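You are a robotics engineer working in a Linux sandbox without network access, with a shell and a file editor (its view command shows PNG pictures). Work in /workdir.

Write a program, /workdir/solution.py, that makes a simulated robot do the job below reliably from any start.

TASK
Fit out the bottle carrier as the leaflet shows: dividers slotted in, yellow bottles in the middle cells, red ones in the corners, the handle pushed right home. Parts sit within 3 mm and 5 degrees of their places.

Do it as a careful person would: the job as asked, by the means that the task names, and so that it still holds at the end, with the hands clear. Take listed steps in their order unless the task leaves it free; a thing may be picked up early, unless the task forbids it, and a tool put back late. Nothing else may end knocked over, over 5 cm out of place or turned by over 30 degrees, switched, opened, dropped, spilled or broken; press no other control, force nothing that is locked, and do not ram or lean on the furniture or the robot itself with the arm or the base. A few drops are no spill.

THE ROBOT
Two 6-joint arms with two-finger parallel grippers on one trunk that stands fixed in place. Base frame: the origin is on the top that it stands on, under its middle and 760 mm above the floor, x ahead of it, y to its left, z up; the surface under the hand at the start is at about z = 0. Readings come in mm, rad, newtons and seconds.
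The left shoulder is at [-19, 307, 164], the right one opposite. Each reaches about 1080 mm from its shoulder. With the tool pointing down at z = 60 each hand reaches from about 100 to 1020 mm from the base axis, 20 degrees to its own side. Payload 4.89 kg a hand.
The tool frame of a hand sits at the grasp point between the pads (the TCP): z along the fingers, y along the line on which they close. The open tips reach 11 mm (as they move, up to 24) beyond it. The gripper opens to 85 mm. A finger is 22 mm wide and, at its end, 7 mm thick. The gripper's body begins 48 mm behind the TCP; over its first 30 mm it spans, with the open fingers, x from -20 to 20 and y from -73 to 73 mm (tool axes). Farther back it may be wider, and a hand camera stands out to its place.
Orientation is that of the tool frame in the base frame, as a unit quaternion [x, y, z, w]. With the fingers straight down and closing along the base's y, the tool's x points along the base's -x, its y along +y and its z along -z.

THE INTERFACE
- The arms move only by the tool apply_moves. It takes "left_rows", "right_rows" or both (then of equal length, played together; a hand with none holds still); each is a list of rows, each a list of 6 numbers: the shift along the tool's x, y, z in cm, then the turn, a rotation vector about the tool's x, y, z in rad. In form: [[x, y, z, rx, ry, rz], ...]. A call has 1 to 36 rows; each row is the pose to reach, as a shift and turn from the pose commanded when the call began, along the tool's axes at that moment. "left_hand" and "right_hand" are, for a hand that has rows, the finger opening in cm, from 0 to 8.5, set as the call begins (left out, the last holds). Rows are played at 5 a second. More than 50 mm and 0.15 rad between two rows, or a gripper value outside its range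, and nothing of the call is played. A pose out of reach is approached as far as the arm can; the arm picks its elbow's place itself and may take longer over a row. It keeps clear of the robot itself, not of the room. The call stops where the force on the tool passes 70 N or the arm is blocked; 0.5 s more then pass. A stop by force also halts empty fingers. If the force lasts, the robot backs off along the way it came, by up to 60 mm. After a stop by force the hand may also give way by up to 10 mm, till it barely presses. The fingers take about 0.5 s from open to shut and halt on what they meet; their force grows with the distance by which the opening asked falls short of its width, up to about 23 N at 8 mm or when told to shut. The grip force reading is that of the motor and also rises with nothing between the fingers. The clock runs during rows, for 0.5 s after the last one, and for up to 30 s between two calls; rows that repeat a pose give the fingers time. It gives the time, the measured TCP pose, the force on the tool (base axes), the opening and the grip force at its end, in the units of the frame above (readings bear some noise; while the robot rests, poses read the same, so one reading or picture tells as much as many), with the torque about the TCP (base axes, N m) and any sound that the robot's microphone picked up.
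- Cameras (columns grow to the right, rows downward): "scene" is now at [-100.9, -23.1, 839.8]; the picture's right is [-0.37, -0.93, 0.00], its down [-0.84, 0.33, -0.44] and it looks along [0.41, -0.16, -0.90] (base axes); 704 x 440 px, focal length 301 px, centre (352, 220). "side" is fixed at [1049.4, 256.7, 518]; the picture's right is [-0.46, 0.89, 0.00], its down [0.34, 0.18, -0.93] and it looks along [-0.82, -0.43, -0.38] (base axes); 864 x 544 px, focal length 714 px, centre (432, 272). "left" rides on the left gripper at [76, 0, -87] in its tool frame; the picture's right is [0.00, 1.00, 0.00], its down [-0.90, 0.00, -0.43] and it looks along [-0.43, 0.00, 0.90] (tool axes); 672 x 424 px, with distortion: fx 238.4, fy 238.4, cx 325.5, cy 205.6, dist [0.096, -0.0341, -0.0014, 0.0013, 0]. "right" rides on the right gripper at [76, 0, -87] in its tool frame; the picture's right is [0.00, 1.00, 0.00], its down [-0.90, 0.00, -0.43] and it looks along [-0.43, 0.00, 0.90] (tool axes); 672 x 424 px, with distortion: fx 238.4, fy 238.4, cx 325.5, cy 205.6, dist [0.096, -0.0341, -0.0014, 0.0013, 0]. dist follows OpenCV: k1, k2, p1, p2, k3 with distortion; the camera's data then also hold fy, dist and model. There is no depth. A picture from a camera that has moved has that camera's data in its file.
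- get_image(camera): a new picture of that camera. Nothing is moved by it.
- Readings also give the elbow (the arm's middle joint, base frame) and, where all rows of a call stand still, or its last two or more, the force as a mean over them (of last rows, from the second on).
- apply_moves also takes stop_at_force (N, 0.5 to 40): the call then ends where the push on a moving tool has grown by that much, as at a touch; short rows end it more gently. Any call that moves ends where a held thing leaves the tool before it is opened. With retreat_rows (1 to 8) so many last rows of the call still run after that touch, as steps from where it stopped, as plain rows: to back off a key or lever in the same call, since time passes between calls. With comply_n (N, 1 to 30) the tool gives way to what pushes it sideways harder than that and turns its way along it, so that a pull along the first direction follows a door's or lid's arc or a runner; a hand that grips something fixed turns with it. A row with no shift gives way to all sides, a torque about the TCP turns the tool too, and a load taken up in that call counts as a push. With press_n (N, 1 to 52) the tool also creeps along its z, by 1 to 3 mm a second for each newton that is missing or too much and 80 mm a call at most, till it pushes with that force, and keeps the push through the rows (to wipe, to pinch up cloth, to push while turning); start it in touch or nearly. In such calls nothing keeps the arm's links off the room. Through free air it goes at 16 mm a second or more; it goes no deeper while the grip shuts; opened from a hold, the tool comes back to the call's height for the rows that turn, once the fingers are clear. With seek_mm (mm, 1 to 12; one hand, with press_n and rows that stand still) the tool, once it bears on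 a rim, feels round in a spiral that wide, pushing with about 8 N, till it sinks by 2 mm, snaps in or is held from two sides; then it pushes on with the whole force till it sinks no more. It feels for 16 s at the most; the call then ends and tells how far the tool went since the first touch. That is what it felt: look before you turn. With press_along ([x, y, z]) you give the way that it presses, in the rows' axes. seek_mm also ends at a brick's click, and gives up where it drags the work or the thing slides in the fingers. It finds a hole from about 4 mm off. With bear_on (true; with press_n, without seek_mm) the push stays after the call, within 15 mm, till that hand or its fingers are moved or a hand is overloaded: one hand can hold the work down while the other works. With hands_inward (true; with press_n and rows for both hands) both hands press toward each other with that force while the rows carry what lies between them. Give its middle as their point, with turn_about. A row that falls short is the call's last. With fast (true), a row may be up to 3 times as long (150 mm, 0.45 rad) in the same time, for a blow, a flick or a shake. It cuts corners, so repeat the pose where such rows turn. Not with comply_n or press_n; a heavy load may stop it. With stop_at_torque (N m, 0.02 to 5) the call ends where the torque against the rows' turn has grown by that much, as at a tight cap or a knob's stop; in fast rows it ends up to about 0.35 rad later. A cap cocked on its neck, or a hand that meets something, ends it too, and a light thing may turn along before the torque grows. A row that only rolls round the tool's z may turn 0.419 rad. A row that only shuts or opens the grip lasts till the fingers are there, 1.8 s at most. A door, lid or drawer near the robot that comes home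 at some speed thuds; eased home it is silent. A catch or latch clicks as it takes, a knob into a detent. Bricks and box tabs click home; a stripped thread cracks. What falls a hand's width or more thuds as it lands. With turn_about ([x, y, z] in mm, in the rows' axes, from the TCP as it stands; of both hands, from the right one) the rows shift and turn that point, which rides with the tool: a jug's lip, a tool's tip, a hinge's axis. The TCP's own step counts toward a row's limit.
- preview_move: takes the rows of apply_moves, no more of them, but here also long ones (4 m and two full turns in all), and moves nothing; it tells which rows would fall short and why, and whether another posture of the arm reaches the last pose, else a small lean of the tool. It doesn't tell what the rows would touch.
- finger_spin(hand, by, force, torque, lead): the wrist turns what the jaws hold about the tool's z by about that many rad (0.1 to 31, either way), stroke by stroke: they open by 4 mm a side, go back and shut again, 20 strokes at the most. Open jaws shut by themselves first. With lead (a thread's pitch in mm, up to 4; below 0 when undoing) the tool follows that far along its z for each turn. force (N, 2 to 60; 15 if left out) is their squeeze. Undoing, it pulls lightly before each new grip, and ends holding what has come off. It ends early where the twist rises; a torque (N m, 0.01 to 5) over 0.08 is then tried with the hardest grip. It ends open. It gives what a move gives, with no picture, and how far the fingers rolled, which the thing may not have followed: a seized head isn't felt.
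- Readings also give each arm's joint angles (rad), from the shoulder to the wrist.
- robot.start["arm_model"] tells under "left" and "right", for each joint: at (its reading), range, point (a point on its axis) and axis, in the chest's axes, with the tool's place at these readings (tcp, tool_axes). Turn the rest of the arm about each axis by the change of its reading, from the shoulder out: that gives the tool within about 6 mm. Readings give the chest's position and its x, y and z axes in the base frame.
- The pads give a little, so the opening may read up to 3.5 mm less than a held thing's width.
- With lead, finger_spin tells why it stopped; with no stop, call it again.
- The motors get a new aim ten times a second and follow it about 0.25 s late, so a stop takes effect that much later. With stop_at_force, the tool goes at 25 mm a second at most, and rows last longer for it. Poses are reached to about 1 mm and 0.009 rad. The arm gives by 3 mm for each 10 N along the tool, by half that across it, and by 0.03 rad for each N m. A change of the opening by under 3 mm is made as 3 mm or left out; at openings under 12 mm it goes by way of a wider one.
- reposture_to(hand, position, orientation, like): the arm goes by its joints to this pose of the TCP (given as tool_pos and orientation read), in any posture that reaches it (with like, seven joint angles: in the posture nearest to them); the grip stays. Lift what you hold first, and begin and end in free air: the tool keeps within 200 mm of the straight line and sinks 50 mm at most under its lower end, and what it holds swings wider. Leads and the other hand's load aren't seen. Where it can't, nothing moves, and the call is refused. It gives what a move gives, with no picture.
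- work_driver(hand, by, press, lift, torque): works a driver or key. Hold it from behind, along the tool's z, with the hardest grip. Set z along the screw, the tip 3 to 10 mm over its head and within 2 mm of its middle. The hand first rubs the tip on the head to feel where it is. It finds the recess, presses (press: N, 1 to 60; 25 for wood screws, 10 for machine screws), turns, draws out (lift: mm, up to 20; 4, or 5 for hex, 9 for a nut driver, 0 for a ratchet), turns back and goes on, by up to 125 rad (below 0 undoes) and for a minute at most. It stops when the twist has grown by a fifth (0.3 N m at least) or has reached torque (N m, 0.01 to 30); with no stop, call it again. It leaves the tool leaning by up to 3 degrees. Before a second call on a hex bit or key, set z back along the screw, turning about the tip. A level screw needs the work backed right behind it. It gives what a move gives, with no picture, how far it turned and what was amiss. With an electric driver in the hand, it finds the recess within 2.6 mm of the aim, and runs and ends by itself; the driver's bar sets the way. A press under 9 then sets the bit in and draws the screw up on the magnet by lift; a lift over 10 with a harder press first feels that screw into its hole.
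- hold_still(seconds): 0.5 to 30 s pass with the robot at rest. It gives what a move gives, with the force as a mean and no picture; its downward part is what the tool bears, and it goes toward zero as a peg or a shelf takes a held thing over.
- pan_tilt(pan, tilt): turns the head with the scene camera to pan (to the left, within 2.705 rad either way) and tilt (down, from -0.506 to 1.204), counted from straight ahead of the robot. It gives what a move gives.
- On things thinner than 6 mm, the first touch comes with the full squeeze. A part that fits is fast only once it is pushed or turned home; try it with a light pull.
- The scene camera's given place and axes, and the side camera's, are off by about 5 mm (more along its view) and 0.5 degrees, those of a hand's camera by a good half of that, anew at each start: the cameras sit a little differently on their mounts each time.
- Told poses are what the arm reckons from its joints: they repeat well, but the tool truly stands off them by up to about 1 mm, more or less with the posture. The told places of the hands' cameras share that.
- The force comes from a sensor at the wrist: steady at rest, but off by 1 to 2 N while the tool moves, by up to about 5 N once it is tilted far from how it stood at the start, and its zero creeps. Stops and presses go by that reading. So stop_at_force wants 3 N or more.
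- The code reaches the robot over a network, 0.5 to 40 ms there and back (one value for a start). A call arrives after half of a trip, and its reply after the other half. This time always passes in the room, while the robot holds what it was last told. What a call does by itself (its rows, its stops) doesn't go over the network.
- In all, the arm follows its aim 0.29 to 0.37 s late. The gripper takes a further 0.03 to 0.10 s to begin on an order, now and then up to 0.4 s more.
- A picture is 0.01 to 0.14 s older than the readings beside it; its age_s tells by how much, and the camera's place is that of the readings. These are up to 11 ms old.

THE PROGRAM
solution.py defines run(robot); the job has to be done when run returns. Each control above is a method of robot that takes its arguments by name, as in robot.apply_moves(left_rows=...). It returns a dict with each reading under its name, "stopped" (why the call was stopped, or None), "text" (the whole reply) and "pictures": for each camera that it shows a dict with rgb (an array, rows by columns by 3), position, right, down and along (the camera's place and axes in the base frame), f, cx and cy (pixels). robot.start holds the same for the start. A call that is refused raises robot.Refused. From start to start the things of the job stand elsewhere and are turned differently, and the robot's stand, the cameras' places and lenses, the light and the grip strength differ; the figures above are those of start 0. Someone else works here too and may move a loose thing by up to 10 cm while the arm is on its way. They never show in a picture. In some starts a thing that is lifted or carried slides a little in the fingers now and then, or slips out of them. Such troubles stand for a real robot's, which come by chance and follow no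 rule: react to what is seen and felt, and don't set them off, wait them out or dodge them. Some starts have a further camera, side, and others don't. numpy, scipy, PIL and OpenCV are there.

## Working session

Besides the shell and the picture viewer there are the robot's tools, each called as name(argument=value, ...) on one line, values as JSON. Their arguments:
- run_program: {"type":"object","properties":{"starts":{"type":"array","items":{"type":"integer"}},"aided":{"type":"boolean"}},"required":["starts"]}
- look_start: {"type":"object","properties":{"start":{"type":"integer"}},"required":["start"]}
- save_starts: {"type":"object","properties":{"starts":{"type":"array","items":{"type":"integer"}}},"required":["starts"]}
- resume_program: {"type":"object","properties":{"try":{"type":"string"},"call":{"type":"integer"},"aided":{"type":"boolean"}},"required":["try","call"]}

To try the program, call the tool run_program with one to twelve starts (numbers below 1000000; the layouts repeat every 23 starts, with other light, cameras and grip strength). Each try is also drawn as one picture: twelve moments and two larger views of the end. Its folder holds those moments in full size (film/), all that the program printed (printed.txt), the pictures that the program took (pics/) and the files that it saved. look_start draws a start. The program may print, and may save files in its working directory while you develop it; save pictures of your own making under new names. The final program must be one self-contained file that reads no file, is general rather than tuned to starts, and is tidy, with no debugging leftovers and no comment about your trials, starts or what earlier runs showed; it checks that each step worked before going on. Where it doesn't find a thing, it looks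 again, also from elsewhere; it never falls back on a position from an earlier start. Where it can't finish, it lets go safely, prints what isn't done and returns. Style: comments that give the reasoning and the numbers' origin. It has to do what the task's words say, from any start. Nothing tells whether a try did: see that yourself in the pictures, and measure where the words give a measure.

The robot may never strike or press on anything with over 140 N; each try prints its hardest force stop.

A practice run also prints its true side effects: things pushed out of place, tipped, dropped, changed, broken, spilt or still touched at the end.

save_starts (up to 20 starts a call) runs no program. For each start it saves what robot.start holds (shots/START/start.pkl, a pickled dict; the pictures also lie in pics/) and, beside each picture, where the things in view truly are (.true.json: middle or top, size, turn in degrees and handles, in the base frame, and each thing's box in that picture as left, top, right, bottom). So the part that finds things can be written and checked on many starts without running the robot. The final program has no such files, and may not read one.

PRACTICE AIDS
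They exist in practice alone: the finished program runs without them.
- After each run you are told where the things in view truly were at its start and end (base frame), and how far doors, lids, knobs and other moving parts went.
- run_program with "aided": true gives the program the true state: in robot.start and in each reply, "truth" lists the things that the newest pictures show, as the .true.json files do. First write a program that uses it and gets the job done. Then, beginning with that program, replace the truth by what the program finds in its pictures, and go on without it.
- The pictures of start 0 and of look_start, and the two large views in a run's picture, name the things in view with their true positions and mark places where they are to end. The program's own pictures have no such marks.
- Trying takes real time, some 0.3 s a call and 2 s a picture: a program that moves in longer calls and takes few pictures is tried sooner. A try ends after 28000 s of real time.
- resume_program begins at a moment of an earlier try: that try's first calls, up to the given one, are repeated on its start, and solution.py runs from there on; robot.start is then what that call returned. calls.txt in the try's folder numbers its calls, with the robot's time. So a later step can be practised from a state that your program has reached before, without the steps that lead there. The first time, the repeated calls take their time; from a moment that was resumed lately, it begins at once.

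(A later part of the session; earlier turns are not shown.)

```bash
cd /workdir; cat src/d_motion.py src/e_vision.py
```

```text
# ------------------------------------------------------------------ moving

# A parked hand is high up and points ahead, which keeps its whole arm out of the other one's way.
PARK = {hand: hand_down((400, 286 * SIDE[hand], 730), 0, -60) for hand in HANDS}
ARM_GAP = 55.0          # the controller halts when the model's balls of the two arms are 36 mm apart
SELF_GAP = 25.0
HEIGHTS = (300, 350, 410, 480, 560)     # of the tool, for ways over things


class Stuck(Exception):
    """The job cannot go on from here."""


def raised(T, z):
    return pose((T[0, 3], T[1, 3], z), T[:3, :3])


def between(A, B, share):
    turned = rotation(share * rotation_vector(A[:3, :3].T @ B[:3, :3]))
    return pose(A[:3, 3] + share * (B[:3, 3] - A[:3, 3]), A[:3, :3] @ turned)


def straight(A, B, count):
    return [between(A, B, share) for share in np.linspace(0, 1, count)]


def distinct(poses):
    return [poses[0], *(B for A, B in zip(poses, poses[1:]) if max(gap(A, B)) > 0.01)]


def level_swing(arm, A, B):
    """A straight way from A to B (a function of the share covered) that turns about the vertical, so that a load stays
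    upright. It turns whichever way the wrist's range allows. None if neither does."""
    least = (heading(B[:3, 1]) - heading(A[:3, 1]) + 180) % 360 - 180
    for yaw in (least, least - np.copysign(360, least)):
        def at(share):
            axes = (turn(Z, share * yaw) @ between(A, turn(Z, -yaw) @ B, share))[:3, :3]
            return pose(A[:3, 3] + share * (B - A)[:3, 3], axes)

        joints = [arm.joints(at(share)) for share in np.linspace(0, 1, 25)]
        if all(q is not None for q in joints) and np.abs(np.diff(joints, axis=0)).max() < 1:
            return at
    return None


def glide(arm, A, B, step=45.0, twist=7.5, loaded=False):
    """Poses from A to B, at most step mm and twist degrees apart, that start and end gently. None if out of reach.

    A short way is straight. A long one with an empty hand is even in the joints, which keeps it within their ranges."""
    qa, qb = arm.joints(A), arm.joints(B, spare=0.7)
    if qa is None or qb is None:
        return None
    if gap(A, B)[1] < 35 and np.linalg.norm((B - A)[:2, 3]) < 180 and abs(qb[5] - qa[5]) < 2:
        at, shares = partial(between, A, B), np.linspace(0, 1, 2)
    else:
        at, shares = level_swing(arm, A, B) if loaded else lambda share: arm.tool(qa + share * (qb - qa)), np.linspace(0, 1, 25)
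    if at is None:
        return None
    coarse = [at(share) for share in shares]
    effort = np.cumsum([0] + [np.max(np.divide(gap(P, Q), (step, twist))) + 1e-6 for P, Q in zip(coarse, coarse[1:])])
    count = int(np.ceil(effort[-1])) + 2
    speed = np.minimum(3, np.minimum(np.arange(count) + 1, count - np.arange(count)))
    return [at(share) for share in np.interp(np.cumsum(speed) / speed.sum() * effort[-1], effort, shares)]


def empty_ways(start, goal):
    """Ways for an empty hand, the lowest first. Near its own foot an arm has little room, so some bend outwards."""
    ways = [[start, goal]]
    for z in (max(start[2, 3], goal[2, 3]), *HEIGHTS):
        up, over = raised(start, max(z, start[2, 3])), raised(goal, max(z, goal[2, 3]))
        outside = hand_down((420, (start[1, 3] + goal[1, 3]) / 2, max(up[2, 3], over[2, 3])))
        ways += [[start, up, over, goal], [start, up, outside, over, goal]]
    return ways


def loaded_ways(start, goal, balls, things):
    """Ways for a hand with a part (its balls in the tool's frame): low, and over the free table before the carrier
    rather than over other things, so that a part that slips does no harm and can be taken again."""

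    def exposure(way):
        """The way's length, with each mm counted up to 21 times where the part is over a thing or within 20 mm of it."""
        total = 0
        for A, B in zip(way, way[1:]):
            shadows = np.linspace(place(A, balls[:, :3]), place(B, balls[:, :3]), 16) * (1, 1, 0) + 30 * Z
            distances = [solid.distance(place(inverse(thing.pose), shadows)) for thing in things for solid in SOLIDS[thing.kind]]
            room = (np.min(distances, axis=0) - balls[:, 3]).min(1)
            total += np.linalg.norm((B - A)[:2, 3]) * np.mean(1 + np.clip(20 - room, 0, 20))
        return total

    # Beyond x = 430 the hand would come too near to the far side of the table.
    lanes = [[start, pose((x, start[1, 3] + aside, 0), start[:3, :3]), pose((x, goal[1, 3], 0), goal[:3, :3]), goal]
             for x in (min(goal[0, 3], 430), 400, 430) for aside in range(-120, 121, 30)]
    lanes = sorted([[start, goal], *lanes], key=exposure)[:3] + [[start, goal]]
    return [[start, *(raised(T, z) for T in lane), goal]
            for lane in lanes for z in sorted((start[2, 3], goal[2, 3], *HEIGHTS)) if z >= start[2, 3]]


class Body:
    """The two arms. Long moves are checked against the things that are known before they are played."""

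    def __init__(self, robot):
        self.robot, self.now = robot, robot.start
        self.arms = {hand: Arm(hand, self.now["arm_model"][hand], np.array(self.now["chest position"])) for hand in HANDS}
        self.aim = {hand: self.tool(hand) for hand in HANDS}    # the commanded pose, from which rows count
        self.things = []                                        # all that has been located
        self.shunned = []                                       # tool poses short of which the fingers met something
        self.load = {hand: None for hand in HANDS}              # (thing, the tool's pose in the thing's frame)
        self.parked = {hand: np.vstack([*arm.links(arm.joints(PARK[hand])), place_balls(PARK[hand], gripper_balls(85))])
                       for hand, arm in self.arms.items()}

    def tool(self, hand):
        return pose(self.now[hand + "_tool_pos"], Rotation.from_quat(self.now[hand + "_orientation"]).as_matrix())

    def width(self, hand):
        return self.now[hand + "_width"]

    def joints(self, hand):
        return np.delete(self.now[hand + "_joint angles"], 2)   # the third entry is a dummy

    def balls(self, hand):
        """The whole arm as it stands."""
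        return np.vstack([*self.arms[hand].links(self.joints(hand)), place_balls(self.tool(hand), gripper_balls(self.width(hand)))])

    def room(self, hand, poses, opening, load=None, but=(), ground=0.0, need=-np.inf, other=None):
        """The least clearance of the arm, its hand and its load over these tool poses; gives up below need.

        The other arm counts as parked, unless its balls are given."""
        things = [thing for thing in self.things if thing not in but and not (load and thing is load[0])]
        other = self.parked[OTHER[hand]] if other is None else other
        own = gripper_balls(opening)
        if load:
            own = np.vstack([own, place_balls(inverse(load[1]), PART_BALLS[load[0].kind])])
        least = 40.0
        for T in poses:
            q = self.arms[hand].joints(T)
            if q is None:
                return -np.inf
            inner, outer = self.arms[hand].links(q)
            front = np.vstack([outer, place_balls(T, own)])
            least = min(clearance(np.vstack([inner, front]), things, least), lowest(front) - ground + 1,
                        ball_gap(inner, front[len(outer):]) - SELF_GAP, ball_gap(other, np.vstack([inner, front])) - ARM_GAP)
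            if least < need:
                break
        return least

    def play(self, hand, poses, opening=None, touch=None):
        """One call. Returns None if the hand got there, else "touched", "lost" or "short"."""
        back = inverse(self.aim[hand])
        call = {hand + "_rows": [[*map(float, (back @ T)[:3, 3] / 10), *map(float, rotation_vector(back @ T))] for T in poses]}
        if opening is not None:
            call[hand + "_hand"] = float(opening) / 10
        if touch:
            call["stop_at_force"] = touch
        self.now = self.robot.apply_moves(**call)
        stopped, off = self.now["stopped"], gap(self.tool(hand), poses[-1])
        if stopped or off[0] > 8 or off[1] > 3:
            self.aim[hand] = self.tool(hand)
            return "short" if not stopped else "lost" if "left the tool" in stopped else "touched"
        # Rows count from the controller's own aim, which is not told; leaning on the reading keeps ours from drifting.
        self.aim[hand] = between(poses[-1], self.tool(hand), 0.3)
        return None

    def follow(self, hand, legs, opening=None, touch=None):
        """Play lists of poses, as many to a call as fit. The last row is repeated, as the arm lags by a third of a second."""
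        calls = [[]]
        for leg in legs:
            for piece in np.array_split(np.array(leg), len(leg) // 36 + 1):
                if len(calls[-1]) + len(piece) > 35:
                    calls.append([])
                calls[-1] += list(piece)
        for poses in calls:
            trouble = self.play(hand, poses + poses[-1:], opening, touch)
            if trouble:
                return trouble
        return None

    def legs(self, hand, start, goals, load, step=45.0, twist=7.5):
        legs = [glide(self.arms[hand], A, B, step, twist, bool(load)) for A, B in zip([start, *goals], goals)]
        return None if any(leg is None for leg in legs) else legs

    def go(self, hand, *goals, step=45.0, twist=7.5, opening=None, touch=None):
        """Straight from pose to pose, unchecked: for short moves whose room was checked when they were chosen."""
        legs = self.legs(hand, self.aim[hand], goals, self.load[hand], step, twist)
        return "short" if legs is None else self.follow(hand, legs, opening, touch)

    def grip(self, hand, opening):
        """Four rows and the half second after them cover the fingers' travel and their latest start."""
        return self.play(hand, [self.aim[hand]] * 4, opening)

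    def route(self, hand, start, goal, opening, load, other):
        """Legs of the first way to the goal that keeps 15 mm clear (or as much as its ends do), else of the clearest."""
        room = partial(self.room, hand, opening=opening, load=load, ground=CLIP_TOP, other=other)
        wanted = min(15.0, room([start, goal]) - 1)
        if load:
            balls = place_balls(inverse(load[1]), PART_BALLS[load[0].kind][::4])
            ways = loaded_ways(start, goal, balls, [thing for thing in self.things if thing is not load[0]])
        else:
            ways = empty_ways(start, goal)
        best, most = None, min(5.0, wanted - 2)
        for way in ways:
            legs = self.legs(hand, start, distinct(way)[1:] or [goal], load, 30 if load else 45)
            least = -np.inf if legs is None else room(sum(legs, []), need=most)
            if least > most:
                best, most = legs, least
                if least >= wanted:
                    break
        return best

    def travel(self, hand, goal, opening=None, touch=None):
        """Go to the goal round everything that is known, after sending the other arm away. Returns as play does."""
        if goal is not PARK[hand]:
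            self.park(OTHER[hand])
        legs = self.route(hand, self.aim[hand], goal, max(self.width(hand), opening or 0), self.load[hand], self.balls(OTHER[hand]))
        return "short" if legs is None else self.follow(hand, legs, opening, touch)

    def park(self, hand):
        if gap(self.tool(hand), PARK[hand])[0] < 20:
            return
        usual = self.arms[hand].joints(self.tool(hand))
        if usual is None or np.abs(usual - self.joints(hand)).max() > 0.2:
            self.reposture(hand, PARK[hand])
        elif self.travel(hand, PARK[hand]):
            raise Stuck(f"the {hand} arm could not get out of the way")

    def reposture(self, hand, goal):
        """From an unusual posture, by the joints, into the usual one."""
        self.now = self.robot.reposture_to(hand=hand, position=goal[:3, 3].tolist(),
                                           orientation=Rotation.from_matrix(goal[:3, :3]).as_quat().tolist(),
                                           like=np.insert(self.arms[hand].joints(goal), 2, 0).tolist())
        self.aim[hand] = self.tool(hand)
# ------------------------------------------------------------------ pictures


def nudge(step):
    """The pose of a small step: a shift in mm and a turn in degrees about x, y and z."""
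    return pose(step[:3], rotation(np.radians(step[3:])))


CLEAR_EDGE = 0.04       # a change of 4 % a pixel is about three times what wood grain and noise give
BEARINGS = 12


def edge_votes(rgb):
    """For each of twelve bearings, how clearly (0 to 1) an edge runs that way at each pixel."""
    gx, gy = cv2.Sobel(rgb, -1, 1, 0, scale=1 / 8), cv2.Sobel(rgb, -1, 0, 1, scale=1 / 8)
    xx, xy, yy = (gx * gx).sum(2), (gx * gy).sum(2), (gy * gy).sum(2)
    # Relative to the local brightness, so that shade matters little; 40 keeps the grain of dark places down.
    power = (xx + yy) / (np.linalg.norm(cv2.blur(rgb, (7, 7)), axis=2) + 40) ** 2
    clear, doubled = power / (power + (2 * CLEAR_EDGE) ** 2), np.arctan2(-2 * xy, yy - xx)
    return np.array([clear * np.exp(6 * (np.cos(doubled - np.float32(2 * np.pi * k / BEARINGS)) - 1)) for k in range(BEARINGS)])


def soften(votes, blur):
    """Blurred, so that a coarse search does not step over an edge, and less their surroundings, so that clutter earns nothing."""
    return np.array([cv2.GaussianBlur(layer, (0, 0), blur) - cv2.blur(layer, (21, 21)) for layer in votes])


def bearing_index(directions):
    return np.rint(np.arctan2(directions[..., 1], directions[..., 0]) * BEARINGS / np.pi).astype(int) % BEARINGS


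class View:
    """One picture, with the camera's pose and the balls of the robot that may stand in its way."""

    def __init__(self, picture, correction, blockers):
        self.rgb = cv2.GaussianBlur(picture["rgb"].astype(np.float32), (0, 0), 0.6)
        axes = Rotation.from_matrix(np.array([picture["right"], picture["down"], picture["along"]]).T).as_matrix()
        self.told = pose(picture["position"], axes)
        self.pose = self.told @ correction
        self.focal = np.array([picture["f"], picture.get("fy", picture["f"])])
        self.centre = np.array([picture["cx"], picture["cy"]])
        self.distortion = picture.get("dist", np.zeros(5))
        self.blockers = blockers

    @cached_property
    def votes(self):
        """Edge votes for a coarse and for a fine search."""
        votes = edge_votes(self.rgb)
        return soften(votes, 2.0), soften(votes, 0.7)

    def pixels(self, points, camera=None):
        camera = self.pose if camera is None else camera
        local = (points - camera[:3, 3]) @ camera[:3, :3]
        x, y = (local[..., k] / np.maximum(local[..., 2], 1e-3) for k in (0, 1))
        k1, k2, p1, p2, k3 = self.distortion
        r2 = np.minimum(x * x + y * y, 2.6)     # beyond the picture's corners the polynomial would fold back
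        stretch = 1 + r2 * (k1 + r2 * (k2 + r2 * k3))
        x, y = np.clip(x, -9, 9), np.clip(y, -9, 9)
        bent = np.stack([x * stretch + 2 * p1 * x * y + p2 * (r2 + 2 * x * x), y * stretch + p1 * (r2 + 2 * y * y) + 2 * p2 * x * y], -1)
        return bent * self.focal + self.centre

    def framed(self, pixels, margin=3):
        return np.all((pixels > margin) & (pixels < np.array(self.rgb.shape[1::-1]) - 1 - margin), axis=-1)

    def sees(self, points, things):
        """Which points are in the picture and hidden neither by the robot nor by one of the things."""
        seen = self.framed(self.pixels(points))
        eye = self.pose[:3, 3]
        rays, balls = points[seen] - eye, self.blockers[:, :3] - eye
        reach = np.linalg.norm(rays, axis=1)[:, None]
        along = rays @ balls.T / reach
        blocked = (along > 0) & (along < reach) & ((balls ** 2).sum(1) - along ** 2 < self.blockers[:, 3] ** 2)
        seen[seen] = ~blocked.any(1)
        for thing in things:
            back = inverse(thing.pose)
            for solid in OPAQUE[thing.kind]:
                # Shrunk a little, so that a body does not hide its own edges.
                seen[seen] = ~solid.hides(place(back, eye), place(back, points[seen]), -0.3)
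        return seen

    def sample(self, pixels, image=None):
        image = self.rgb if image is None else image
        flat = pixels.reshape(len(pixels), -1, 2).astype(np.float32)
        return cv2.remap(image, flat, None, cv2.INTER_LINEAR, borderMode=cv2.BORDER_REPLICATE).reshape(*pixels.shape[:-1], *image.shape[2:])


# ------------------------------------------------------------------ outlines


def strokes(lines, spacing):
    """Points along straight lines, short of their ends, and the lines' directions there."""
    points, directions = [], []
    for a, b in np.array(lines, float):
        count = max(1, int(np.linalg.norm(b - a) / spacing))
        points.append(a + np.outer((np.arange(count) + 0.5) / count, b - a))
        directions.append(np.tile(unit(b - a), (count, 1)))
    return np.vstack(points), np.vstack(directions)


def chain(corners):
    return list(zip(corners, corners[1:]))


def carrier_outline():
    # The boards' edges are bevelled, so the inner ones show 0.9 and 0.4 mm outside the inner faces.
    end_inner, half_inner = END_INNER + 0.9, HALF_INNER + 0.4
    lines = []
    for s in (-1, 1):
        lines += [((-END_INNER, s * v, WALL_TOP), (END_INNER, s * v, WALL_TOP)) for v in (half_inner, HALF_OUTER)]
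        lines += chain([(-END_OUTER, s * HALF_OUTER, 0), (END_OUTER, s * HALF_OUTER, 0)])
        lines += chain([(s * END_OUTER, -HALF_OUTER, 0), (s * END_OUTER, HALF_OUTER, 0)])
        for u, shape in ((end_inner, END_SHAPE[1:4]), (END_OUTER, END_SHAPE[:4])):
            lines.append(((s * u, -14, END_TOP), (s * u, 14, END_TOP)))
            for t in (-1, 1):
                lines += chain([(s * u, t * v, z) for v, z in shape])
    return strokes(lines, 4.0)


def sheet_outline(kind, eye):
    height = SHEET_SIZE[kind][1]
    slot = (height - SLOT_DEPTH, height - CHAMFER) if kind == "long" else (CHAMFER, SLOT_DEPTH)
    along, across = [], []
    for leaf in leaves(kind):
        along += [(leaf[0], leaf[1]), (leaf[4], leaf[5])]
        for foot, brow in ((leaf[3], leaf[4]), (leaf[6], leaf[5])):     # the two chamfers at the leaf's top
            at_slot = abs(foot[0]) < 50
            along.append([(foot[0], z) for z in (slot if at_slot else (CHAMFER, height - CHAMFER))])
            beyond = np.sign(foot[0] - brow[0]) * (eye[0] - foot[0])
            if at_slot and kind == "short":     # the web above its slot leaves a dark groove beside each leaf
                across += [brow, (foot[0], height)]
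            elif beyond < height - eye[2]:      # the chamfer faces away from the eye
                across.append(brow)
            else:
                across += [foot, brow] if at_slot and beyond > 0 else [foot]
    # Seen edge-on from above, as in the hand, only the short edges across its top tell where a divider is along its
    # length and how it is pitched. The long ones are then thinned out, or their slight bias would outvote these.
    edge_on = abs(eye[1]) < 8 and eye[2] > height + 30
    lengthwise = strokes([[(x, s * SHEET / 2, z) for x, z in line] for line in along for s in (-1, 1)], 25 if edge_on else 4)
    crosswise = strokes([((x, -1.8, z), (x, 1.8, z)) for x, z in across], 0.6 if edge_on else 1.2)
    return np.vstack([lengthwise[0], crosswise[0]]), np.vstack([lengthwise[1], crosswise[1]])


def turned_outline(shape, eye):
    """The silhouette of a turned shape with flat ends, and the rim of its top."""
    out, bearing = np.hypot(*eye[:2]), np.arctan2(eye[1], eye[0])
    rings = np.array([(0, shape[0][1]), *shape, (0, shape[-1][1])], float)
    rise = np.diff(rings, axis=0)
    # A point of a band faces the eye where swing * cos(its angle from the eye's bearing) + level > 0.
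    swing, level = rise[:, 1] * out, -rise[:, 1] * rings[:-1, 0] - rise[:, 0] * (eye[2] - rings[:-1, 1])
    lines = []
    for k, (radius, z) in enumerate(shape):
        angles = np.linspace(-np.pi, np.pi, int(2 * radius) + 1)
        facing = np.cos((angles[1:] + angles[:-1]) / 2)[:, None] * swing[k:k + 2] + level[k:k + 2] > 0
        arcs = chain([(radius * np.cos(bearing + a), radius * np.sin(bearing + a), z) for a in angles])
        lines += [arc for arc, (below, above) in zip(arcs, facing) if below != above or (above and k == len(shape) - 1)]
        if k and abs(level[k]) < swing[k]:
            for a in bearing + np.arccos(-level[k] / swing[k]) * np.array([-1, 1]):
                lines.append([(r * np.cos(a), r * np.sin(a), height) for r, height in shape[k - 1:k + 1]])
    return lines


CARRIER_OUTLINE = carrier_outline()


def outline(kind, eye):
    """Points on the edges that a thing may show to an eye (in its own frame), and the edges' directions."""
    if kind == "carrier":
        return CARRIER_OUTLINE
    if kind in SHEET_SIZE:
        return sheet_outline(kind, eye)
    return strokes([line for shape in TURNED[kind] for line in turned_outline(shape, eye)], 4.0)


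class Edges:
    """The edges of a thing as one view should show them."""

    def __init__(self, view, thing, others):
        points, directions = outline(thing.kind, place(inverse(thing.pose), view.pose[:3, 3]))
        world = place(thing.pose, points)
        at = view.pixels(world)
        run = view.pixels(place(thing.pose, points + directions)) - at
        # An edge that points at the camera has no direction in the picture.
        keep = np.linalg.norm(run, axis=1) * np.linalg.norm(world - view.pose[:3, 3], axis=1) > 0.25 * view.focal[0]
        keep[keep] = view.sees(world[keep], [thing, *others])
        self.view, self.points, self.at, self.along = view, points[keep], at[keep], unit(run[keep])
        self.across = self.along[:, ::-1] * (1, -1)

    def shifts(self, where, camera=None):
        """How far each edge point moves across its edge when thing and camera are at these poses."""
        return ((self.view.pixels(place(where, self.points), camera) - self.at) * self.across).sum(1)

    def votes(self, poses, fine):
        """For each of many poses of the thing, the sum of the picture's votes along its edges."""
        table = self.view.votes[fine]
        pixels = self.view.pixels(self.points @ poses[:, :3, :3].transpose(0, 2, 1) + poses[:, None, :3, 3])
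        columns, rows = np.moveaxis(np.rint(pixels).astype(int), -1, 0)
        return table[bearing_index(self.along), np.clip(rows, 0, table.shape[1] - 1), np.clip(columns, 0, table.shape[2] - 1)].sum(1)

    def nearest(self, spread):
        """For each point the offset of the clearest edge within about spread pixels, and that edge's weight from 0 to 1."""
        if not len(self.at):
            return np.zeros((2, 0))
        steps = np.arange(-5.5, 5.6, 0.5)
        grid = (self.at[:, None, None] + steps[:, None, None] * self.across[:, None, None]
                + np.array([-1.5, 0, 1.5])[:, None] * self.along[:, None, None])
        colours = self.view.sample(grid).mean(2)
        sharp = np.linalg.norm(colours[:, 2:] - colours[:, :-2], axis=2) / (np.linalg.norm(colours, axis=2).mean(1, keepdims=True) + 40)
        before, peak, after, offsets = sharp[:, :-2], sharp[:, 1:-1], sharp[:, 2:], steps[2:-2]
        weight = np.where((peak > before) & (peak >= after), peak ** 2 / (peak ** 2 + CLEAR_EDGE ** 2), 0)
        best = (weight * np.exp(-0.5 * (offsets / spread) ** 2)).argmax(1)
        a, b, c, w = (values[np.arange(len(best)), best] for values in (before, peak, after, weight))
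        return offsets[best] + 0.25 * (a - c) / np.minimum(a - 2 * b + c, -1e-9) * (w > 0), w


def slopes(function, count):
    """The derivatives of a function of so many numbers, at zero."""
    zero = function(np.zeros(count))
    return np.array([(function(0.05 * step) - zero) / 0.05 for step in np.eye(count)]).T


def robust_step(slope, offsets, weights, prior, scale):
    """The least-squares step that explains the offsets, with outliers set aside. prior = (value so far, spread)."""
    step = np.zeros(slope.shape[1])
    for narrow in (3, 2, 1.4, 1, 1):
        w = weights / (1 + ((offsets - slope @ step) / (narrow * scale)) ** 2) ** 2
        normal = slope.T @ (w[:, None] * slope) + np.diag(prior[1] ** -2.0)
        step = np.linalg.solve(normal, slope.T @ (w * offsets) - prior[0] / prior[1] ** 2)
    return step, normal


class Fit:
    """A thing's pose after fitting its outline to pictures. Of the count outline points in view, the share support lies on edges."""

    def __init__(self, views, thing, others, ranges, pivot=None, search=True):
        """ranges: how far the thing may be off along and about each axis of the pivot frame (its own if None)."""
        self.views, self.thing, self.others = views, thing, [other for other in others if other is not thing]
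        self.free, self.pivot = np.flatnonzero(ranges), thing.pose if pivot is None else pivot
        ranges = np.array(ranges, float)[self.free]
        # In pixels. A bottle shows the edge of its glass against a light ground, and that of its filling against a dark one.
        on_edge = 1.2 if thing.kind == "bottle" else 0.8
        self.pose, self.support, self.count, self.numbers = thing.pose, 0.0, 0, np.zeros(len(ranges))
        for spread in [None] * search + [2.5, 1.5, 1.2]:
            edges = [Edges(view, Thing(thing.kind, self.pose), self.others) for view in views]
            slope = slopes(lambda step: np.concatenate([e.shifts(self.moved(self.numbers + step)[0]) for e in edges]), len(ranges))
            self.count = len(slope)
            if self.count < 12:
                self.support = 0.0
                return
            if spread is None:
                step = self.search(edges, slope, ranges)
            else:
                offsets, weights = np.hstack([e.nearest(spread) for e in edges])
                step, normal = robust_step(slope, offsets, weights, (self.numbers, ranges / 3), 0.8)
                self.support = float(np.mean(weights * (np.abs(offsets - slope @ step) < on_edge)))
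            self.numbers = self.numbers + step
            self.pose = self.moved(self.numbers)[0]
        self.spread = np.sqrt(np.diag(np.linalg.inv(normal)))

    def moved(self, numbers):
        """The thing's pose for each row of numbers."""
        steps = np.zeros((len(np.atleast_2d(numbers)), 6))
        steps[:, self.free] = numbers
        poses = np.tile(np.eye(4), (len(steps), 1, 1))
        poses[:, :3, :3], poses[:, :3, 3] = Rotation.from_rotvec(steps[:, 3:], degrees=True).as_matrix(), steps[:, :3]
        return self.pivot @ poses @ (inverse(self.pivot) @ self.thing.pose)

    def search(self, edges, slope, ranges):
        """Of all steps within the ranges, the one that lays most of the outline on edges. Coarse to fine."""
        pixel = 1 / np.maximum(np.percentile(np.abs(slope), 90, axis=0), 1e-3)     # what shifts the outline by a pixel
        centres, extent = np.zeros((1, len(ranges))), ranges
        for fine, stride in enumerate((2.5, 1.0)):
            counts = np.maximum(2 * extent / (stride * pixel), 1)
            while counts.prod() * len(centres) > 4000:
                counts = np.maximum(0.9 * counts, 1)
            counts = np.rint(counts).astype(int) | 1
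            axes = [(np.arange(n) - n // 2) * 2 * r / n for n, r in zip(counts, extent)]
            steps = (centres[:, None] + np.stack(np.meshgrid(*axes), -1).reshape(-1, len(ranges))).reshape(-1, len(ranges))
            poses = self.moved(steps)
            centres = steps[np.argsort(-sum(e.votes(poses, fine) for e in edges))[:10]]
            extent = np.minimum(extent, 1.5 * extent / counts)
        return centres[0]


def calibrate(views, carrier, others):
    """The correction of a camera's told mount, and the carrier's pose, from views of the carrier from several sides."""
    # Each view is first fitted by itself, as the mount's error puts the carrier elsewhere in each.
    edges, others = [], [other for other in others if other is not carrier]
    for view in views:
        fit = Fit([view], carrier, others, (15, 15, 0, 0, 0, 5))
        fit = Fit([view], Thing("carrier", fit.pose), others, (9, 9, 16, 0, 0, 1.5))
        fit = Fit([view], Thing("carrier", fit.pose), others, (4, 4, 7, 0.8, 0.8, 1.5), search=False)
        if fit.support > 0.5:
            edges.append(Edges(view, Thing("carrier", fit.pose), others))
    if len(edges) < 2:
        return None
    # A mount is off by about 3 mm, more along the view, and 0.3 degrees; the tool stands off its told place by up to 1 mm.
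    spreads = np.r_[3, 3, 6, 0.4, 0.4, 0.4, 20, 20, 5, [0.25] * 3 * len(edges)]
    numbers = np.zeros(len(spreads))

    def shifts(n):
        where = carrier.pose @ nudge([n[6], n[7], 0, 0, 0, n[8]])
        return np.concatenate([e.shifts(where, pose(off) @ e.view.told @ nudge(n[:6])) for e, off in zip(edges, n[9:].reshape(-1, 3))])

    offsets, weights = np.hstack([e.nearest(1.2) for e in edges])
    for scale in (8, 1.5, 0.7):
        slope = slopes(lambda step: shifts(numbers + step), len(numbers))
        numbers += robust_step(slope, offsets - shifts(numbers), weights / 4, (numbers, spreads), scale)[0]
    return nudge(numbers[:6]), carrier.pose @ nudge([numbers[6], numbers[7], 0, 0, 0, numbers[8]])
```

```bash
cd /workdir; cat src/f_finding.py src/g_scene.py
```

```text
# ------------------------------------------------------------------ finding things on the table

GRID = 2.0
REACH_X, REACH_Y = np.arange(70, 560, GRID), np.arange(-690, 500, GRID)     # the table, as far as both arms work on it
ON_SIDE = turn(Y, 90)       # lays a turned part down, its z along x


def tints(rgb):
    """How far (0 to 1) each colour is that of the light wood, of a bottle's cap or filling, or of the green knob."""
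    r, g, b = np.moveaxis(rgb, -1, 0)
    warmth, hue = (r - b) / (r + 10), (g - b) / np.maximum(r - b, 1)     # hue: 0 for red, 0.55 for the wood, 0.7 for yellow

    def above(value, limit, width):
        return np.clip((value - limit) / width + 0.5, 0, 1)

    warm = above(warmth, 0.25, 0.15)
    return {"wood": warm * above(hue, 0.38, 0.15) * above(0.8, hue, 0.1),
            "red": warm * above(0.25, hue, 0.15),
            "yellow": warm * above(hue, 0.5, 0.15) * above(0.9, hue, 0.1),
            "green": above((g - np.maximum(r, b)) / (g + 10), 0.12, 0.15)}


def shows_colour(view, part, where):
    """Whether a picture has the colour of a bottle's cap or the handle's knob where it would be at this pose."""
    heights, colour, least = ((160, 164), part.colour, 0.85) if part.kind == "bottle" else ((230, 234, 238), "green", 0.5)
    pixels = view.pixels(place(where, [(x, y, z) for x in (-6, 6) for y in (-6, 6) for z in heights]))
    return np.mean(view.framed(pixels) * tints(view.sample(pixels))[colour]) > least


def strip(start, end, half, y=0.0):
    return chain([(start, y - half), (end, y - half), (end, y + half), (start, y + half), (start, y - half)])


class Pattern:
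    """What a resting thing shows from above, in a level plane at some height over its origin: edges, and coloured spots."""

    def __init__(self, kind, height, lines, spots, colours, repeat, attitude=np.eye(4)):
        self.kind, self.height, self.spots, self.colours, self.attitude = kind, height, np.array(spots, float), colours, attitude
        self.points, self.directions = strokes(lines, 8.0)
        self.yaws = np.arange(0, repeat, 3.0)       # after repeat degrees it looks the same


def sheet_pattern(kind):
    length, height = SHEET_SIZE[kind]
    ends = [((x, -SHEET / 2), (x, SHEET / 2)) for x in (-length / 2, length / 2)]
    return Pattern(kind, height, strip(-length / 2, length / 2, SHEET / 2) + 2 * ends,
                   [(x * length, 0) for x in (-0.45, -0.3, -0.1, 0.1, 0.3, 0.45)], ["wood"], 180)


def fallen_sheet_pattern(kind):
    """Only the slots tell its foot from its top, so they count three times."""
    length, height = SHEET_SIZE[kind]
    slot = (height - SLOT_DEPTH, height) if kind == "long" else (0, SLOT_DEPTH)
    slots = [[(x + s * SLOT_WIDTH / 2, z) for z in slot] for x in SLOTS[kind] for s in (-1, 1)]
    return Pattern(kind, SHEET / 2, strip(-length / 2, length / 2, height / 2, height / 2) + 3 * slots,
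                   [(x * length, z * height) for x in (-0.42, -0.1, 0.1, 0.42) for z in (0.1, 0.5, 0.9)], ["wood"], 360, turn(X, -90))


def handle_pattern(slope):
    """Its knob is higher than its tip by the slope, as it is on a flat top."""
    return Pattern("handle", 2 * slope, strip(0, ROD_LENGTH, ROD_RADIUS) + strip(ROD_LENGTH, HANDLE_LENGTH, KNOB_RADIUS),
                   [(x, y) for x in (229, 236) for y in (-5, 5)], ["green"], 360, turn(Y, -slope) @ ON_SIDE)


WALL_MIDDLE = (HALF_INNER + HALF_OUTER) / 2
PATTERNS = {
    "carrier": Pattern("carrier", WALL_TOP, [line for s in (-1, 1) for line in strip(-END_OUTER, END_OUTER, 4, s * WALL_MIDDLE)],
                       [(u, v) for u in (-98, -50, 0, 50, 98) for v in (-WALL_MIDDLE, WALL_MIDDLE)], ["wood"], 180),
    "long": sheet_pattern("long"),
    "short": sheet_pattern("short"),
    "fallen long": fallen_sheet_pattern("long"),
    "fallen short": fallen_sheet_pattern("short"),
    "handle": handle_pattern(0),
    "fallen handle": handle_pattern(np.degrees((KNOB_RADIUS - ROD_RADIUS) / ROD_LENGTH)),
    "bottle": Pattern("bottle", BOTTLE_HEIGHT, chain([CAP_RADIUS * np.array([np.cos(a), np.sin(a)]) for a in np.linspace(0, 2 * np.pi, 25)]),
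                      [(0, 0), (9, 0), (0, 9), (-9, 0), (0, -9)], ["red", "yellow"], 1),
    "fallen bottle": Pattern("bottle", 0, strip(0, 90, BOTTLE_RADIUS)[::2] + 3 * strip(CAP_FOOT, BOTTLE_HEIGHT, CAP_RADIUS),
                             [(8, 0), (75, 0), (95, 0), (157, -8), (157, 0), (157, 8)], ["red", "yellow"], 360, ON_SIDE),
}


def plan(views, z, things):
    """The views laid onto a level plane and averaged: edge votes and tints. Only what lies in the plane agrees in all."""
    points = np.stack([*np.meshgrid(REACH_X, REACH_Y), np.full((len(REACH_Y), len(REACH_X)), z)], -1)
    total, count = 0, 0
    for view in views:
        seen = view.sees(points[2::5, 2::5].reshape(-1, 3), things).reshape(points[2::5, 2::5].shape[:2])
        seen = cv2.resize(seen.astype(np.float32), points.shape[1::-1])
        rgb = view.sample(view.pixels(points))
        colours = tints(rgb)
        total, count = total + seen * np.array([*soften(edge_votes(rgb), 1.0), *colours.values()]), count + seen
    mean = total / (count + 0.3)
    return mean[:BEARINGS], dict(zip(colours, mean[BEARINGS:]))


def candidates(views, pattern, base, things):
    """The likeliest places for a pattern whose origin is at the height base, the best first."""
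    votes, colours = plan(views, base + pattern.height, things)
    rim = int(HANDLE_LENGTH / GRID) + 5
    layers = np.pad(np.array([*votes, *(colours[name] for name in pattern.colours)]), ((0, 0), (rim, rim), (rim, rim)))
    shape = votes.shape[1:]

    def mean(indices, points):
        total = np.zeros(shape, np.float32)
        for index, (x, y) in zip(indices, np.rint(points / GRID).astype(int) + rim):
            total += layers[index, y:y + shape[0], x:x + shape[1]]
        return total / len(points)

    scores = []
    for yaw in pattern.yaws:
        R = turn(Z, yaw)[:2, :2].T
        scores += [mean(bearing_index(pattern.directions @ R), pattern.points @ R) * mean([BEARINGS + k] * len(pattern.spots), pattern.spots @ R)
                   for k in range(len(pattern.colours))]
    best, which = np.max(scores, 0), np.argmax(scores, 0)
    rows, columns = np.nonzero((best == cv2.dilate(best, np.ones((13, 13), np.uint8))) & (best > 0.01))
    for row, column in sorted(zip(rows, columns), key=lambda at: -best[at]):
        yaw, colour = divmod(which[row, column], len(pattern.colours))
        where = shift(REACH_X[column], REACH_Y[row], base) @ turn(Z, pattern.yaws[yaw]) @ pattern.attitude
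        yield best[row, column], Thing(pattern.kind, where, pattern.colours[colour] if pattern.kind == "bottle" else None)


def middle(thing):
    corners = np.vstack([solid.corners for solid in SOLIDS[thing.kind]])
    return place(thing.pose, (corners.min(0) + corners.max(0)) / 2)


def overlaps(thing, others):
    """Whether a thing would be inside the carrier or run through one of the others."""
    if thing.kind == "carrier":
        return False
    balls = place_balls(thing.pose, PART_BALLS[thing.kind])
    inside = [np.all(np.abs(place(inverse(other.pose), balls[:, :3])[:, :2]) < (END_OUTER, HALF_OUTER), axis=1).any()
              for other in others if other.kind == "carrier"]
    return any(inside) or clearance(balls, others) < -4


def upright(thing):
    return angle_between(thing.pose[:3, 2], Z) < 10


def on_end(thing):
    return thing.kind in SHEET_SIZE and abs(thing.pose[2, 0]) > 0.9


def likelier(known, other, margin):
    """Of two fits the first, which is nearer to what was known before, unless the other one is clearly better."""
    return other if other and other.support > known.support + margin else known


def refit(views, thing, others, slack, search=True):
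    """Fit a resting thing that may have been shifted by up to slack mm and turned a little."""
    vertical = np.arange(3) == np.argmax(np.abs(thing.pose[2, :3]))     # which of its own axes
    turnable = np.array([1, 1, thing.kind not in TURNED])

    def fit(height, tilt):
        ranges = np.r_[np.where(vertical, height, slack), np.where(vertical, 2 + slack / 3, tilt) * turnable]
        return Fit(views, thing, others, ranges, pose(middle(thing), thing.pose[:3, :3]), search)

    # One that lies on its side may be propped on a clip or on a board's edge.
    lying = not vertical[2] if thing.kind in TURNED else vertical[1]
    return likelier(fit(1.5, 0), lying and search and fit(10, 12), 0.1)
# ------------------------------------------------------------------ knowing where everything is

STOCK = {("long", None): 1, ("short", None): 2, ("bottle", "yellow"): 2, ("bottle", "red"): 4, ("handle", None): 1}
# The patterns to look for, and the heights at which their origins may rest: on a board, or on the table beside it.
RESTS = [("bottle", BOARD_TOP), ("handle", CRADLE), ("long", BOARD_TOP), ("short", BOARD_TOP),
         ("bottle", 0.0), ("long", 0.0), ("short", 0.0),
         *(("fallen " + kind, base + half) for base in (0, BOARD_TOP)
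           for kind, half in (("bottle", BOTTLE_RADIUS), ("handle", ROD_RADIUS), ("long", SHEET / 2), ("short", SHEET / 2)))]
# The share of its outline that has to lie on edges for a thing to count as seen. It is about 0.75 where the thing is,
# and 0.25 to 0.4 by chance.
PROOF = {"carrier": 0.45, "long": 0.5, "short": 0.5, "handle": 0.45, "bottle": 0.46}


class Mishap(Exception):
    """A step went wrong, and has to be begun again."""


def in_view(fit):
    """Whether enough of a thing's outline is in the picture to judge it by: 100 mm of a part's, 400 mm of the carrier's."""
    return fit.count >= (100 if fit.thing.kind == "carrier" else 25)


def seen(fit):
    return in_view(fit) and fit.support >= PROOF[fit.thing.kind]


def plain(fit):
    """Shifted along its length, a thing still lays much of its outline on edges; so only a wide pass is beyond doubt."""
    return in_view(fit) and fit.support >= PROOF[fit.thing.kind] + 0.12


def verify(views, thing, others):
    """Fit a thing to all views. The cameras disagree by a few mm, so each view has its own say on whether it is there."""
    fit = refit(views, thing, others, 8)
    if len(views) > 1:
        singles = [refit([view], Thing(thing.kind, fit.pose), others, 4, search=False) for view in views]
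        fit.support = np.average([some.support for some in singles], weights=[some.count + 1e-6 for some in singles])
    return fit


class Scene:
    """The cameras, and what they have shown so far."""

    def __init__(self, body):
        self.body, self.things = body, body.things
        self.things.append(Thing("fixtures", np.eye(4)))
        self.mounts = {camera: np.eye(4) for camera in (*HANDS, "scene")}   # corrections of the cameras' told places
        self.carrier = None
        self.seats = {}         # the parts that are in the carrier, with their poses in its frame

    def look(self, camera):
        picture = self.body.robot.get_image(camera=camera)["pictures"][camera]
        for hand, load in self.body.load.items():
            if load:
                load[0].pose = self.body.tool(hand) @ inverse(load[1])
        balls = np.vstack([self.body.balls(hand) for hand in HANDS])
        housing = np.linalg.norm(balls[:, :3] - picture["position"], axis=1) < balls[:, 3] + 30
        return View(picture, self.mounts[camera], balls[~housing])

    def look_from(self, hand, poses):
        """Pictures from those of the tool poses that the hand can get to."""
        return [self.look(hand) for T in poses if not self.body.travel(hand, T)]

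    def loose(self):
        held = [load[0] for load in self.body.load.values() if load]
        return [thing for thing in self.things if (thing.kind, thing.colour) in STOCK and thing not in self.seats and thing not in held]

    def missing(self, kind, colour):
        return STOCK[kind, colour] - sum((thing.kind, thing.colour) == (kind, colour) for thing in self.things)

    def move_carrier(self, where):
        # Its x points to the robot's right, the end at which the leaflet shows the handle going in.
        self.carrier.pose = where @ turn(Z, 180 * (where[1, 0] > 0))
        for part, seat in self.seats.items():
            part.pose = self.carrier.pose @ seat

    def discover(self, views, name, base, others, accept=lambda thing: True):
        """The best fit of a pattern in the views that does not overlap one of the others, or None."""
        best, most = None, 0
        pattern = PATTERNS[name]
        hopefuls = ((score, thing) for score, thing in candidates(views, pattern, base, others) if accept(thing) and not overlaps(thing, others))
        for score, thing in islice(hopefuls, 5):
            fit = verify(views, thing, others)
            if seen(fit) and score * fit.support > most:
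                best, most = fit, score * fit.support
                if plain(fit):
                    break
        return best

    def gather(self, views):
        """Add the parts that are still missing, as far as the views show them."""
        for name, base in RESTS:
            kind = PATTERNS[name].kind
            while any(self.missing(*sort) > 0 for sort in STOCK if sort[0] == kind):
                fit = self.discover(views, name, base, self.things, lambda thing: self.missing(thing.kind, thing.colour) > 0)
                if not fit:
                    break
                self.things.append(Thing(kind, fit.pose, fit.thing.colour))

    def look_down(self):
        """The head's picture of the table, with both arms out of its way."""
        for hand in HANDS:      # straight up first, as it may not yet be known what stands round them
            if self.body.aim[hand][2, 3] < 415:
                self.body.go(hand, raised(self.body.aim[hand], 420))
        for hand in ("right", "left"):
            self.body.park(hand)
        self.body.now = self.body.robot.pan_tilt(pan=0.0, tilt=1.15)
        return self.look("scene")

    def lookouts(self, hand, wide):
        """Tool poses from which a hand's camera looks straight down (a lean of 25) on its own side of the carrier."""
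        y = self.carrier.pose[1, 3] if self.carrier else 0
        spots = [(480, 0), (480, 200), (300, 330), (480, 400)] if wide else [(380, 180), (360, 300)]
        return [hand_down((x, y + SIDE[hand] * out, 340), 0, 25) for x, out in spots]

    def find_carrier(self, views):
        fit = self.discover(views, "carrier", 0.0, self.things[:1])
        if fit and not self.carrier:
            self.carrier = Thing("carrier", fit.pose)
            self.things.append(self.carrier)
        if fit:
            self.move_carrier(fit.pose)
        return bool(fit)

    def calibrate(self, hand):
        """Turning the hand over the carrier tells the camera's true mount from the carrier's true place."""
        views = []
        for yaws in ((0, 90, -90), (45, -45)):
            views += self.look_from(hand, [hand_down(self.carrier.pose[:3, 3] + 290 * Z, SIDE[hand] * yaw, 10) for yaw in yaws])
            result = calibrate(views, self.carrier, self.things)
            if result:
                self.mounts[hand] = result[0]
                self.move_carrier(result[1])
                for view in views:
                    view.pose = view.told @ result[0]
                return views
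            self.find_carrier(views[-1:])
        raise Stuck(f"the {hand} camera did not show the carrier clearly")

    def survey(self, first=False):
        """Find the carrier and all loose parts afresh: with the head, then with the hands, from more places if need be."""
        head = self.look_down()
        if not self.carrier or not seen(refit([head], self.carrier, self.things, 15)):
            if not self.find_carrier([head]) and not self.find_carrier(self.look_from("left", self.lookouts("left", True))):
                raise Stuck("the carrier was not found")
        views = []
        for hand in ("right", "left"):
            views += self.calibrate(hand) if first else []
            views += self.look_from(hand, self.lookouts(hand, False))
        # The head's camera is about 10 mm off at the table; the carrier, which the hands have measured, sets it right.
        fit = refit([head], self.carrier, self.things, 15)
        if seen(fit):
            head.pose = self.carrier.pose @ inverse(fit.pose) @ head.pose
        upended = [thing for thing in self.loose() if on_end(thing)]    # only the hands stand a divider so
        for hand in (None, "left", "right"):
            views += self.look_from(hand, self.lookouts(hand, True)) if hand else [head]
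            for thing in self.loose():
                self.things.remove(thing)
            self.things += [thing for thing in upended if seen(verify(views, thing, self.things))]
            self.gather(views)
            if not any(self.missing(*sort) for sort in STOCK):
                break

    def follow(self, view, thing):
        """Check a resting thing against a picture, and find it again if it has been moved. Tells if it was seen."""
        fit = likelier(refit([view], thing, self.things, 1.5, search=False), refit([view], thing, self.things, 8), 0.06)
        if in_view(fit) and not plain(fit):
            others = [other for other in self.things if other is not thing and not (thing is self.carrier and other in self.seats)]
            rests = [("carrier", 0.0)] if thing is self.carrier else [rest for rest in RESTS if PATTERNS[rest[0]].kind == thing.kind]

            def near(new):      # someone may move a thing by 100 mm
                return new.colour == thing.colour and np.linalg.norm(middle(new) - middle(thing)) < 150

            for name, base in rests:
                fit = likelier(fit, self.discover([view], name, base, others, near), 0.12)
        if seen(fit) and thing is self.carrier:
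            self.move_carrier(fit.pose)
        elif seen(fit):
            thing.pose = fit.pose
        return seen(fit)

    def review(self, hand, part):
        """Look at a part that is about to be taken, and at what stands round it. Tells if the part was seen."""
        view = self.look(hand)
        for thing in [self.carrier, *self.loose()]:
            if thing is not part and np.linalg.norm((middle(thing) - middle(part))[:2]) < 200:
                self.follow(view, thing)
        return self.follow(view, part)
```

```bash
cd /workdir; cat src/h_ways.py
```

```text
# ------------------------------------------------------------------ how each part is held and where it goes

CLEAR = END_TOP + 18            # whatever is this high passes over the carrier, the tallest of the things
HOME = END_OUTER - ROD_LENGTH   # where the handle's tip is when its knob meets the end board
# With its tip here the handle's middle of mass, 135 mm back, is in the outer half of the first hole. If it tips
# at all, its tip goes up, away from the bottles' caps.
BALANCED = -31.0
LEVEL = inverse(ON_SIDE)
LIFT = shift(0, 0, 40)          # clears the 10 mm clips even if the part slides 20 mm down in the fingers
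TIGHT, AMPLE = 2.0, 12.0        # the least clearance accepted, and one beyond which more is no better


def threaded(u):
    """The handle in the line of the two holes, with its tip at u."""
    return shift(u, 0, HOLE_HEIGHT) @ ON_SIDE


# The leaflet's steps, with each part's place in the carrier's frame. Parts come in from its +y side, so far cells go first.
STEPS = [("long", None, shift(0, 0, FLOOR)),
         *(("short", None, shift(u, 0, FLOOR) @ turn(Z, 90)) for u in (CELL / 2, -CELL / 2)),
         *(("bottle", "yellow", shift(0, v, FLOOR)) for v in (-CELL / 2, CELL / 2)),
         *(("bottle", "red", shift(u, v, FLOOR)) for u in (CELL, -CELL) for v in (-CELL / 2, CELL / 2)),
         ("handle", None, threaded(HOME))]


def across_side(z, lean, back):
    """Grips on a lying turned part at z along its axis, with the TCP short of the axis by back, and the camera on either side."""
    return [LEVEL @ hand_down((z, 0, 0), 0, lean) @ turn(Z, flip) @ shift(0, 0, -back) for flip in (0, 180)]


def across_face(z, width, depth):
    """Grips on either face of a lying divider, on a width centred at z. One corner of each finger tip dips in by depth."""
    return [shift(0, 0, z) @ turn(X, side) @ hand_down((0, 0, SHEET / 2 - depth), 0, lean) @ shift(11, 0, -tip_reach(width))
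            for lean in (45, 37, 30) for side in (90, -90)]


def on_face(kind, opening):
    """Tool poses with both finger tips on the middle of a lying divider's face."""
    faces = [shift(0, 0, SHEET_SIZE[kind][1] / 2) @ turn(X, side) for side in (90, -90)]
    return [face @ hand_down((0, 0, SHEET / 2 + tip_reach(opening)), yaw) for yaw in range(0, 360, 45) for face in faces]


def by_corner(kind):
    """Grips on a divider's top corner; first those with the camera uppermost while it stands on its other end."""
    length, height = SHEET_SIZE[kind]
    return [hand_down((length / 2 - 8, 0, height - 8), 0, lean) @ turn(Z, flip) for flip in (180, 0) for lean in (45, 57, 33)]


# grips: poses of the tool in the part's frame, the best first. spins: turns about its z after which the part is the same.
# The fingers' opening on the way to it, what they read while they hold it (the pads give), and their opening to leave it.
# feel: how far beyond the grip the fingers creep on until they touch, where its depth is too fine for a camera.
Hold = namedtuple("Hold", "grips spins opening width release feel", defaults=[0])
HOLDS = {
    # A divider is held by its top, leaning so that the camera sees both of its ends. The short one is held off
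    # its middle, where the finger tips would meet the long one.
    "long": Hold([hand_down((x, 0, 74), 0, lean) for x, lean in ((0, 15), (5, 12), (15, 0))], (0, 180), 35, 6, 16),
    "short": Hold([hand_down((x, 0, 97), 0, lean) for x, lean in ((25, 25), (25, 30))], (0, 180), 35, 6, 16),
    "bottle": Hold([hand_down((0, 0, 163), 0, lean) for lean in (0, 10, -10, 20, -20, 30)], range(-180, 180, 15), 52, 27, 46),
    # By its body, near its middle of mass, and leaning towards the cap: once it is upright the hand still points down a little.
    "fallen bottle": Hold([grip for z, lean in ((45, 30), (60, 30), (60, 38), (75, 25)) for grip in across_side(z, lean, 8)],
                          (0, 12, -12, 22, -22), 68, 54, 80),
    # A fallen divider is taken by its edges, stood on its end, and from there by its faces onto its foot. The short one
    # is wider than the jaws open, but a finger's corner fits 3.5 mm deep into its slot.
    "fallen long": Hold(across_face(37.5, 75, 4.5), (0, 180), 85, 75, 81, feel=4),
    "fallen short": Hold(across_face(65, 54, 3.5), (0, 180), 60, 54, 60, feel=4),
    **{"upended " + kind: Hold(by_corner(kind), (0, 180), 35, 6, 30) for kind in SHEET_SIZE},
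    **{"pressed " + kind: Hold(on_face(kind, 45), (0,), 45, None, 45, feel=4) for kind in SHEET_SIZE},
    # Far enough back that the fingers are still outside the carrier when the handle is balanced in the first hole.
    "handle": Hold([grip for lean in (10, 0, -10, 18) for back in (13, 17) for grip in across_side(160, lean, back)],
                   (0, 8, -8, 16, -16, 26, -26), 36, 15.5, 40),
    # Far enough from the tip that the fingers are clear of the second end board when the handle is home.
    "threaded handle": Hold([grip for lean, back in ((0, 12), (10, 12), (-10, 12), (0, 17)) for grip in across_side(48, lean, back)],
                            (0, 15, -15), 32, 15.5, 32),
}


def ways_in(kind, seat, height=0):
    """Ways into a seat, as the part's poses in the carrier's frame. The last but one is just inside the opening.

    They begin 20 mm beside the carrier, on the side away from the robot, and at least at this height."""
    if kind == "handle":
        # First alongside the carrier, since from before the hole the hand's camera sees neither hole nor carrier.
        before = threaded(END_OUTER + 15)
        approach = [raised(T, max(height, HOLE_HEIGHT)) for T in (shift(0, 120) @ threaded(-60), shift(0, 50) @ before, before)]
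        ways = [distinct([*approach, before, threaded(END_INNER - 10), threaded(BALANCED)])]
    elif kind == "threaded handle":
        ways = [[*map(threaded, (-END_INNER + 15, -END_INNER - 10, HOME))]]
    else:
        # The long divider has only 0.5 mm to spare at each end, so it passes between the tall ends turned a little.
        # A corner bottle keeps 4 mm further from them till it is over its cell.
        asides = {"long": [turn(Z, 20), turn(Z, -20)], "short": [np.eye(4), turn(Z, 12), turn(Z, -12)],
                  "bottle": [shift(-4 * np.sign(seat[0, 3]))]}[kind]
        low, inside = (113, 65) if kind == "bottle" else (93, 70)   # low is 13 mm over the short dividers, or 11 over the walls
        ways = []
        for aside in asides:
            above = raised(seat @ aside, max(height, low))
            beside = shift(0, HALF_OUTER + 20 - (place_balls(above, PART_BALLS[kind]) @ (0, 1, 0, -1)).min())
            ways.append(distinct([beside @ above, above, raised(above, low), raised(seat, low), raised(seat, inside), seat]))
    return [[T @ turn(Z, spin) for T in way] for way in ways for spin in HOLDS[kind].spins]


def open_ways(kind, seat, frame, others):
    """The ways into a seat that the part itself has room to begin: low ones, or else those over what stands before it."""
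    for height in (0, CLEAR):
        ways = [way for way in ways_in(kind, seat, height)
                if clearance(np.vstack([place_balls(frame @ T, PART_BALLS[kind]) for T in straight(*way[:2], 9)]), others) > TIGHT]
        if ways:
            break
    return ways


def ways_down(spots, attitude=np.eye(4)):
    """Ways to stand a part on any of these spots, in the base frame."""
    ends = [pose(spot) @ turn(Z, spin) @ attitude for spot in spots for spin in range(0, 360, 20)]
    return [[LIFT @ end, end] for end in ends]


def over(T, least=0):
    """The tool's pose straight above T, and at least so much, at which the finger tips clear everything."""
    return raised(T, max(T[2, 3] + least, CLEAR + 30))


def aloft(kind, T):
    """A part's pose straight above T at which it clears everything."""
    return shift(0, 0, max(CLEAR - lowest(place_balls(T, PART_BALLS[kind])), 0)) @ T


Plan = namedtuple("Plan", "hand hold way")      # hold: the tool's pose in the part's frame


def merit(body, hand, path, opening, part):
    """The room along a path of tool poses, less a little for a hand that is rolled sideways. Below TIGHT it won't do."""
    if any(body.arms[hand].joints(T, spare=1) is None for T in path) or any(close(path[-1], T, (12, 8)) for T in body.shunned):
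        return -np.inf
    poses = [T for A, B in zip(path, path[1:]) for T in straight(A, B, int(gap(A, B)[0] / 30) + 2)]
    ground = np.clip(lowest(place_balls(part.pose, PART_BALLS[part.kind])), 0, BOARD_TOP)    # the table or a board
    room = body.room(hand, poses[::-1], opening, but=[part], ground=ground, need=TIGHT)
    return min(room, AMPLE) - 6 * abs(path[-1][2, 1]) if room >= TIGHT else -np.inf


def choose(body, hands, part, hold, frame, ways, carried=True):
    """The roomiest plan to take a part and bring it along one of the ways (given in frame), with its score."""
    best, most = None, -np.inf
    for hand in hands:
        arm = body.arms[hand]
        for rank, grip in enumerate(hold.grips):
            if most >= AMPLE - 1.5 - 0.4 * rank:
                break
            takes = [turn(Z, spin) @ grip for spin in hold.spins]
            takes = [(merit(body, hand, [over(part.pose @ take), part.pose @ take], hold.opening, part), take) for take in takes]
            takes = [(room, take, arm.joints(over(part.pose @ take))[5]) for room, take in takes if room > -np.inf]
            puts = [(merit(body, hand, [frame @ T @ grip for T in way], hold.release + 4, part), way) for way in ways if takes]
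            puts = [(room, way, arm.joints(frame @ way[0] @ grip)[5]) for room, way in puts if room > -np.inf]
            # Each radian that the wrist has to roll counts as a little less room, and more so with a load.
            pairs = [(min(room, later) - 0.4 * rank - 0.2 * abs(roll) - 0.5 * abs(roll - then), take, way)
                     for room, take, roll in takes for later, way, then in puts]
            for score, take, way in sorted(pairs, key=lambda pair: -pair[0])[:6]:
                ends = LIFT @ part.pose @ take, frame @ way[0] @ grip
                if score > most and (not carried or body.route(hand, *ends, hold.width, (part, take), body.parked[OTHER[hand]])):
                    # The way is made to fit the part's own frame, whichever spin it is taken at.
                    best, most = Plan(hand, take, [T @ grip @ inverse(take) for T in way]), score
        if best:
            break
    return most, best
```

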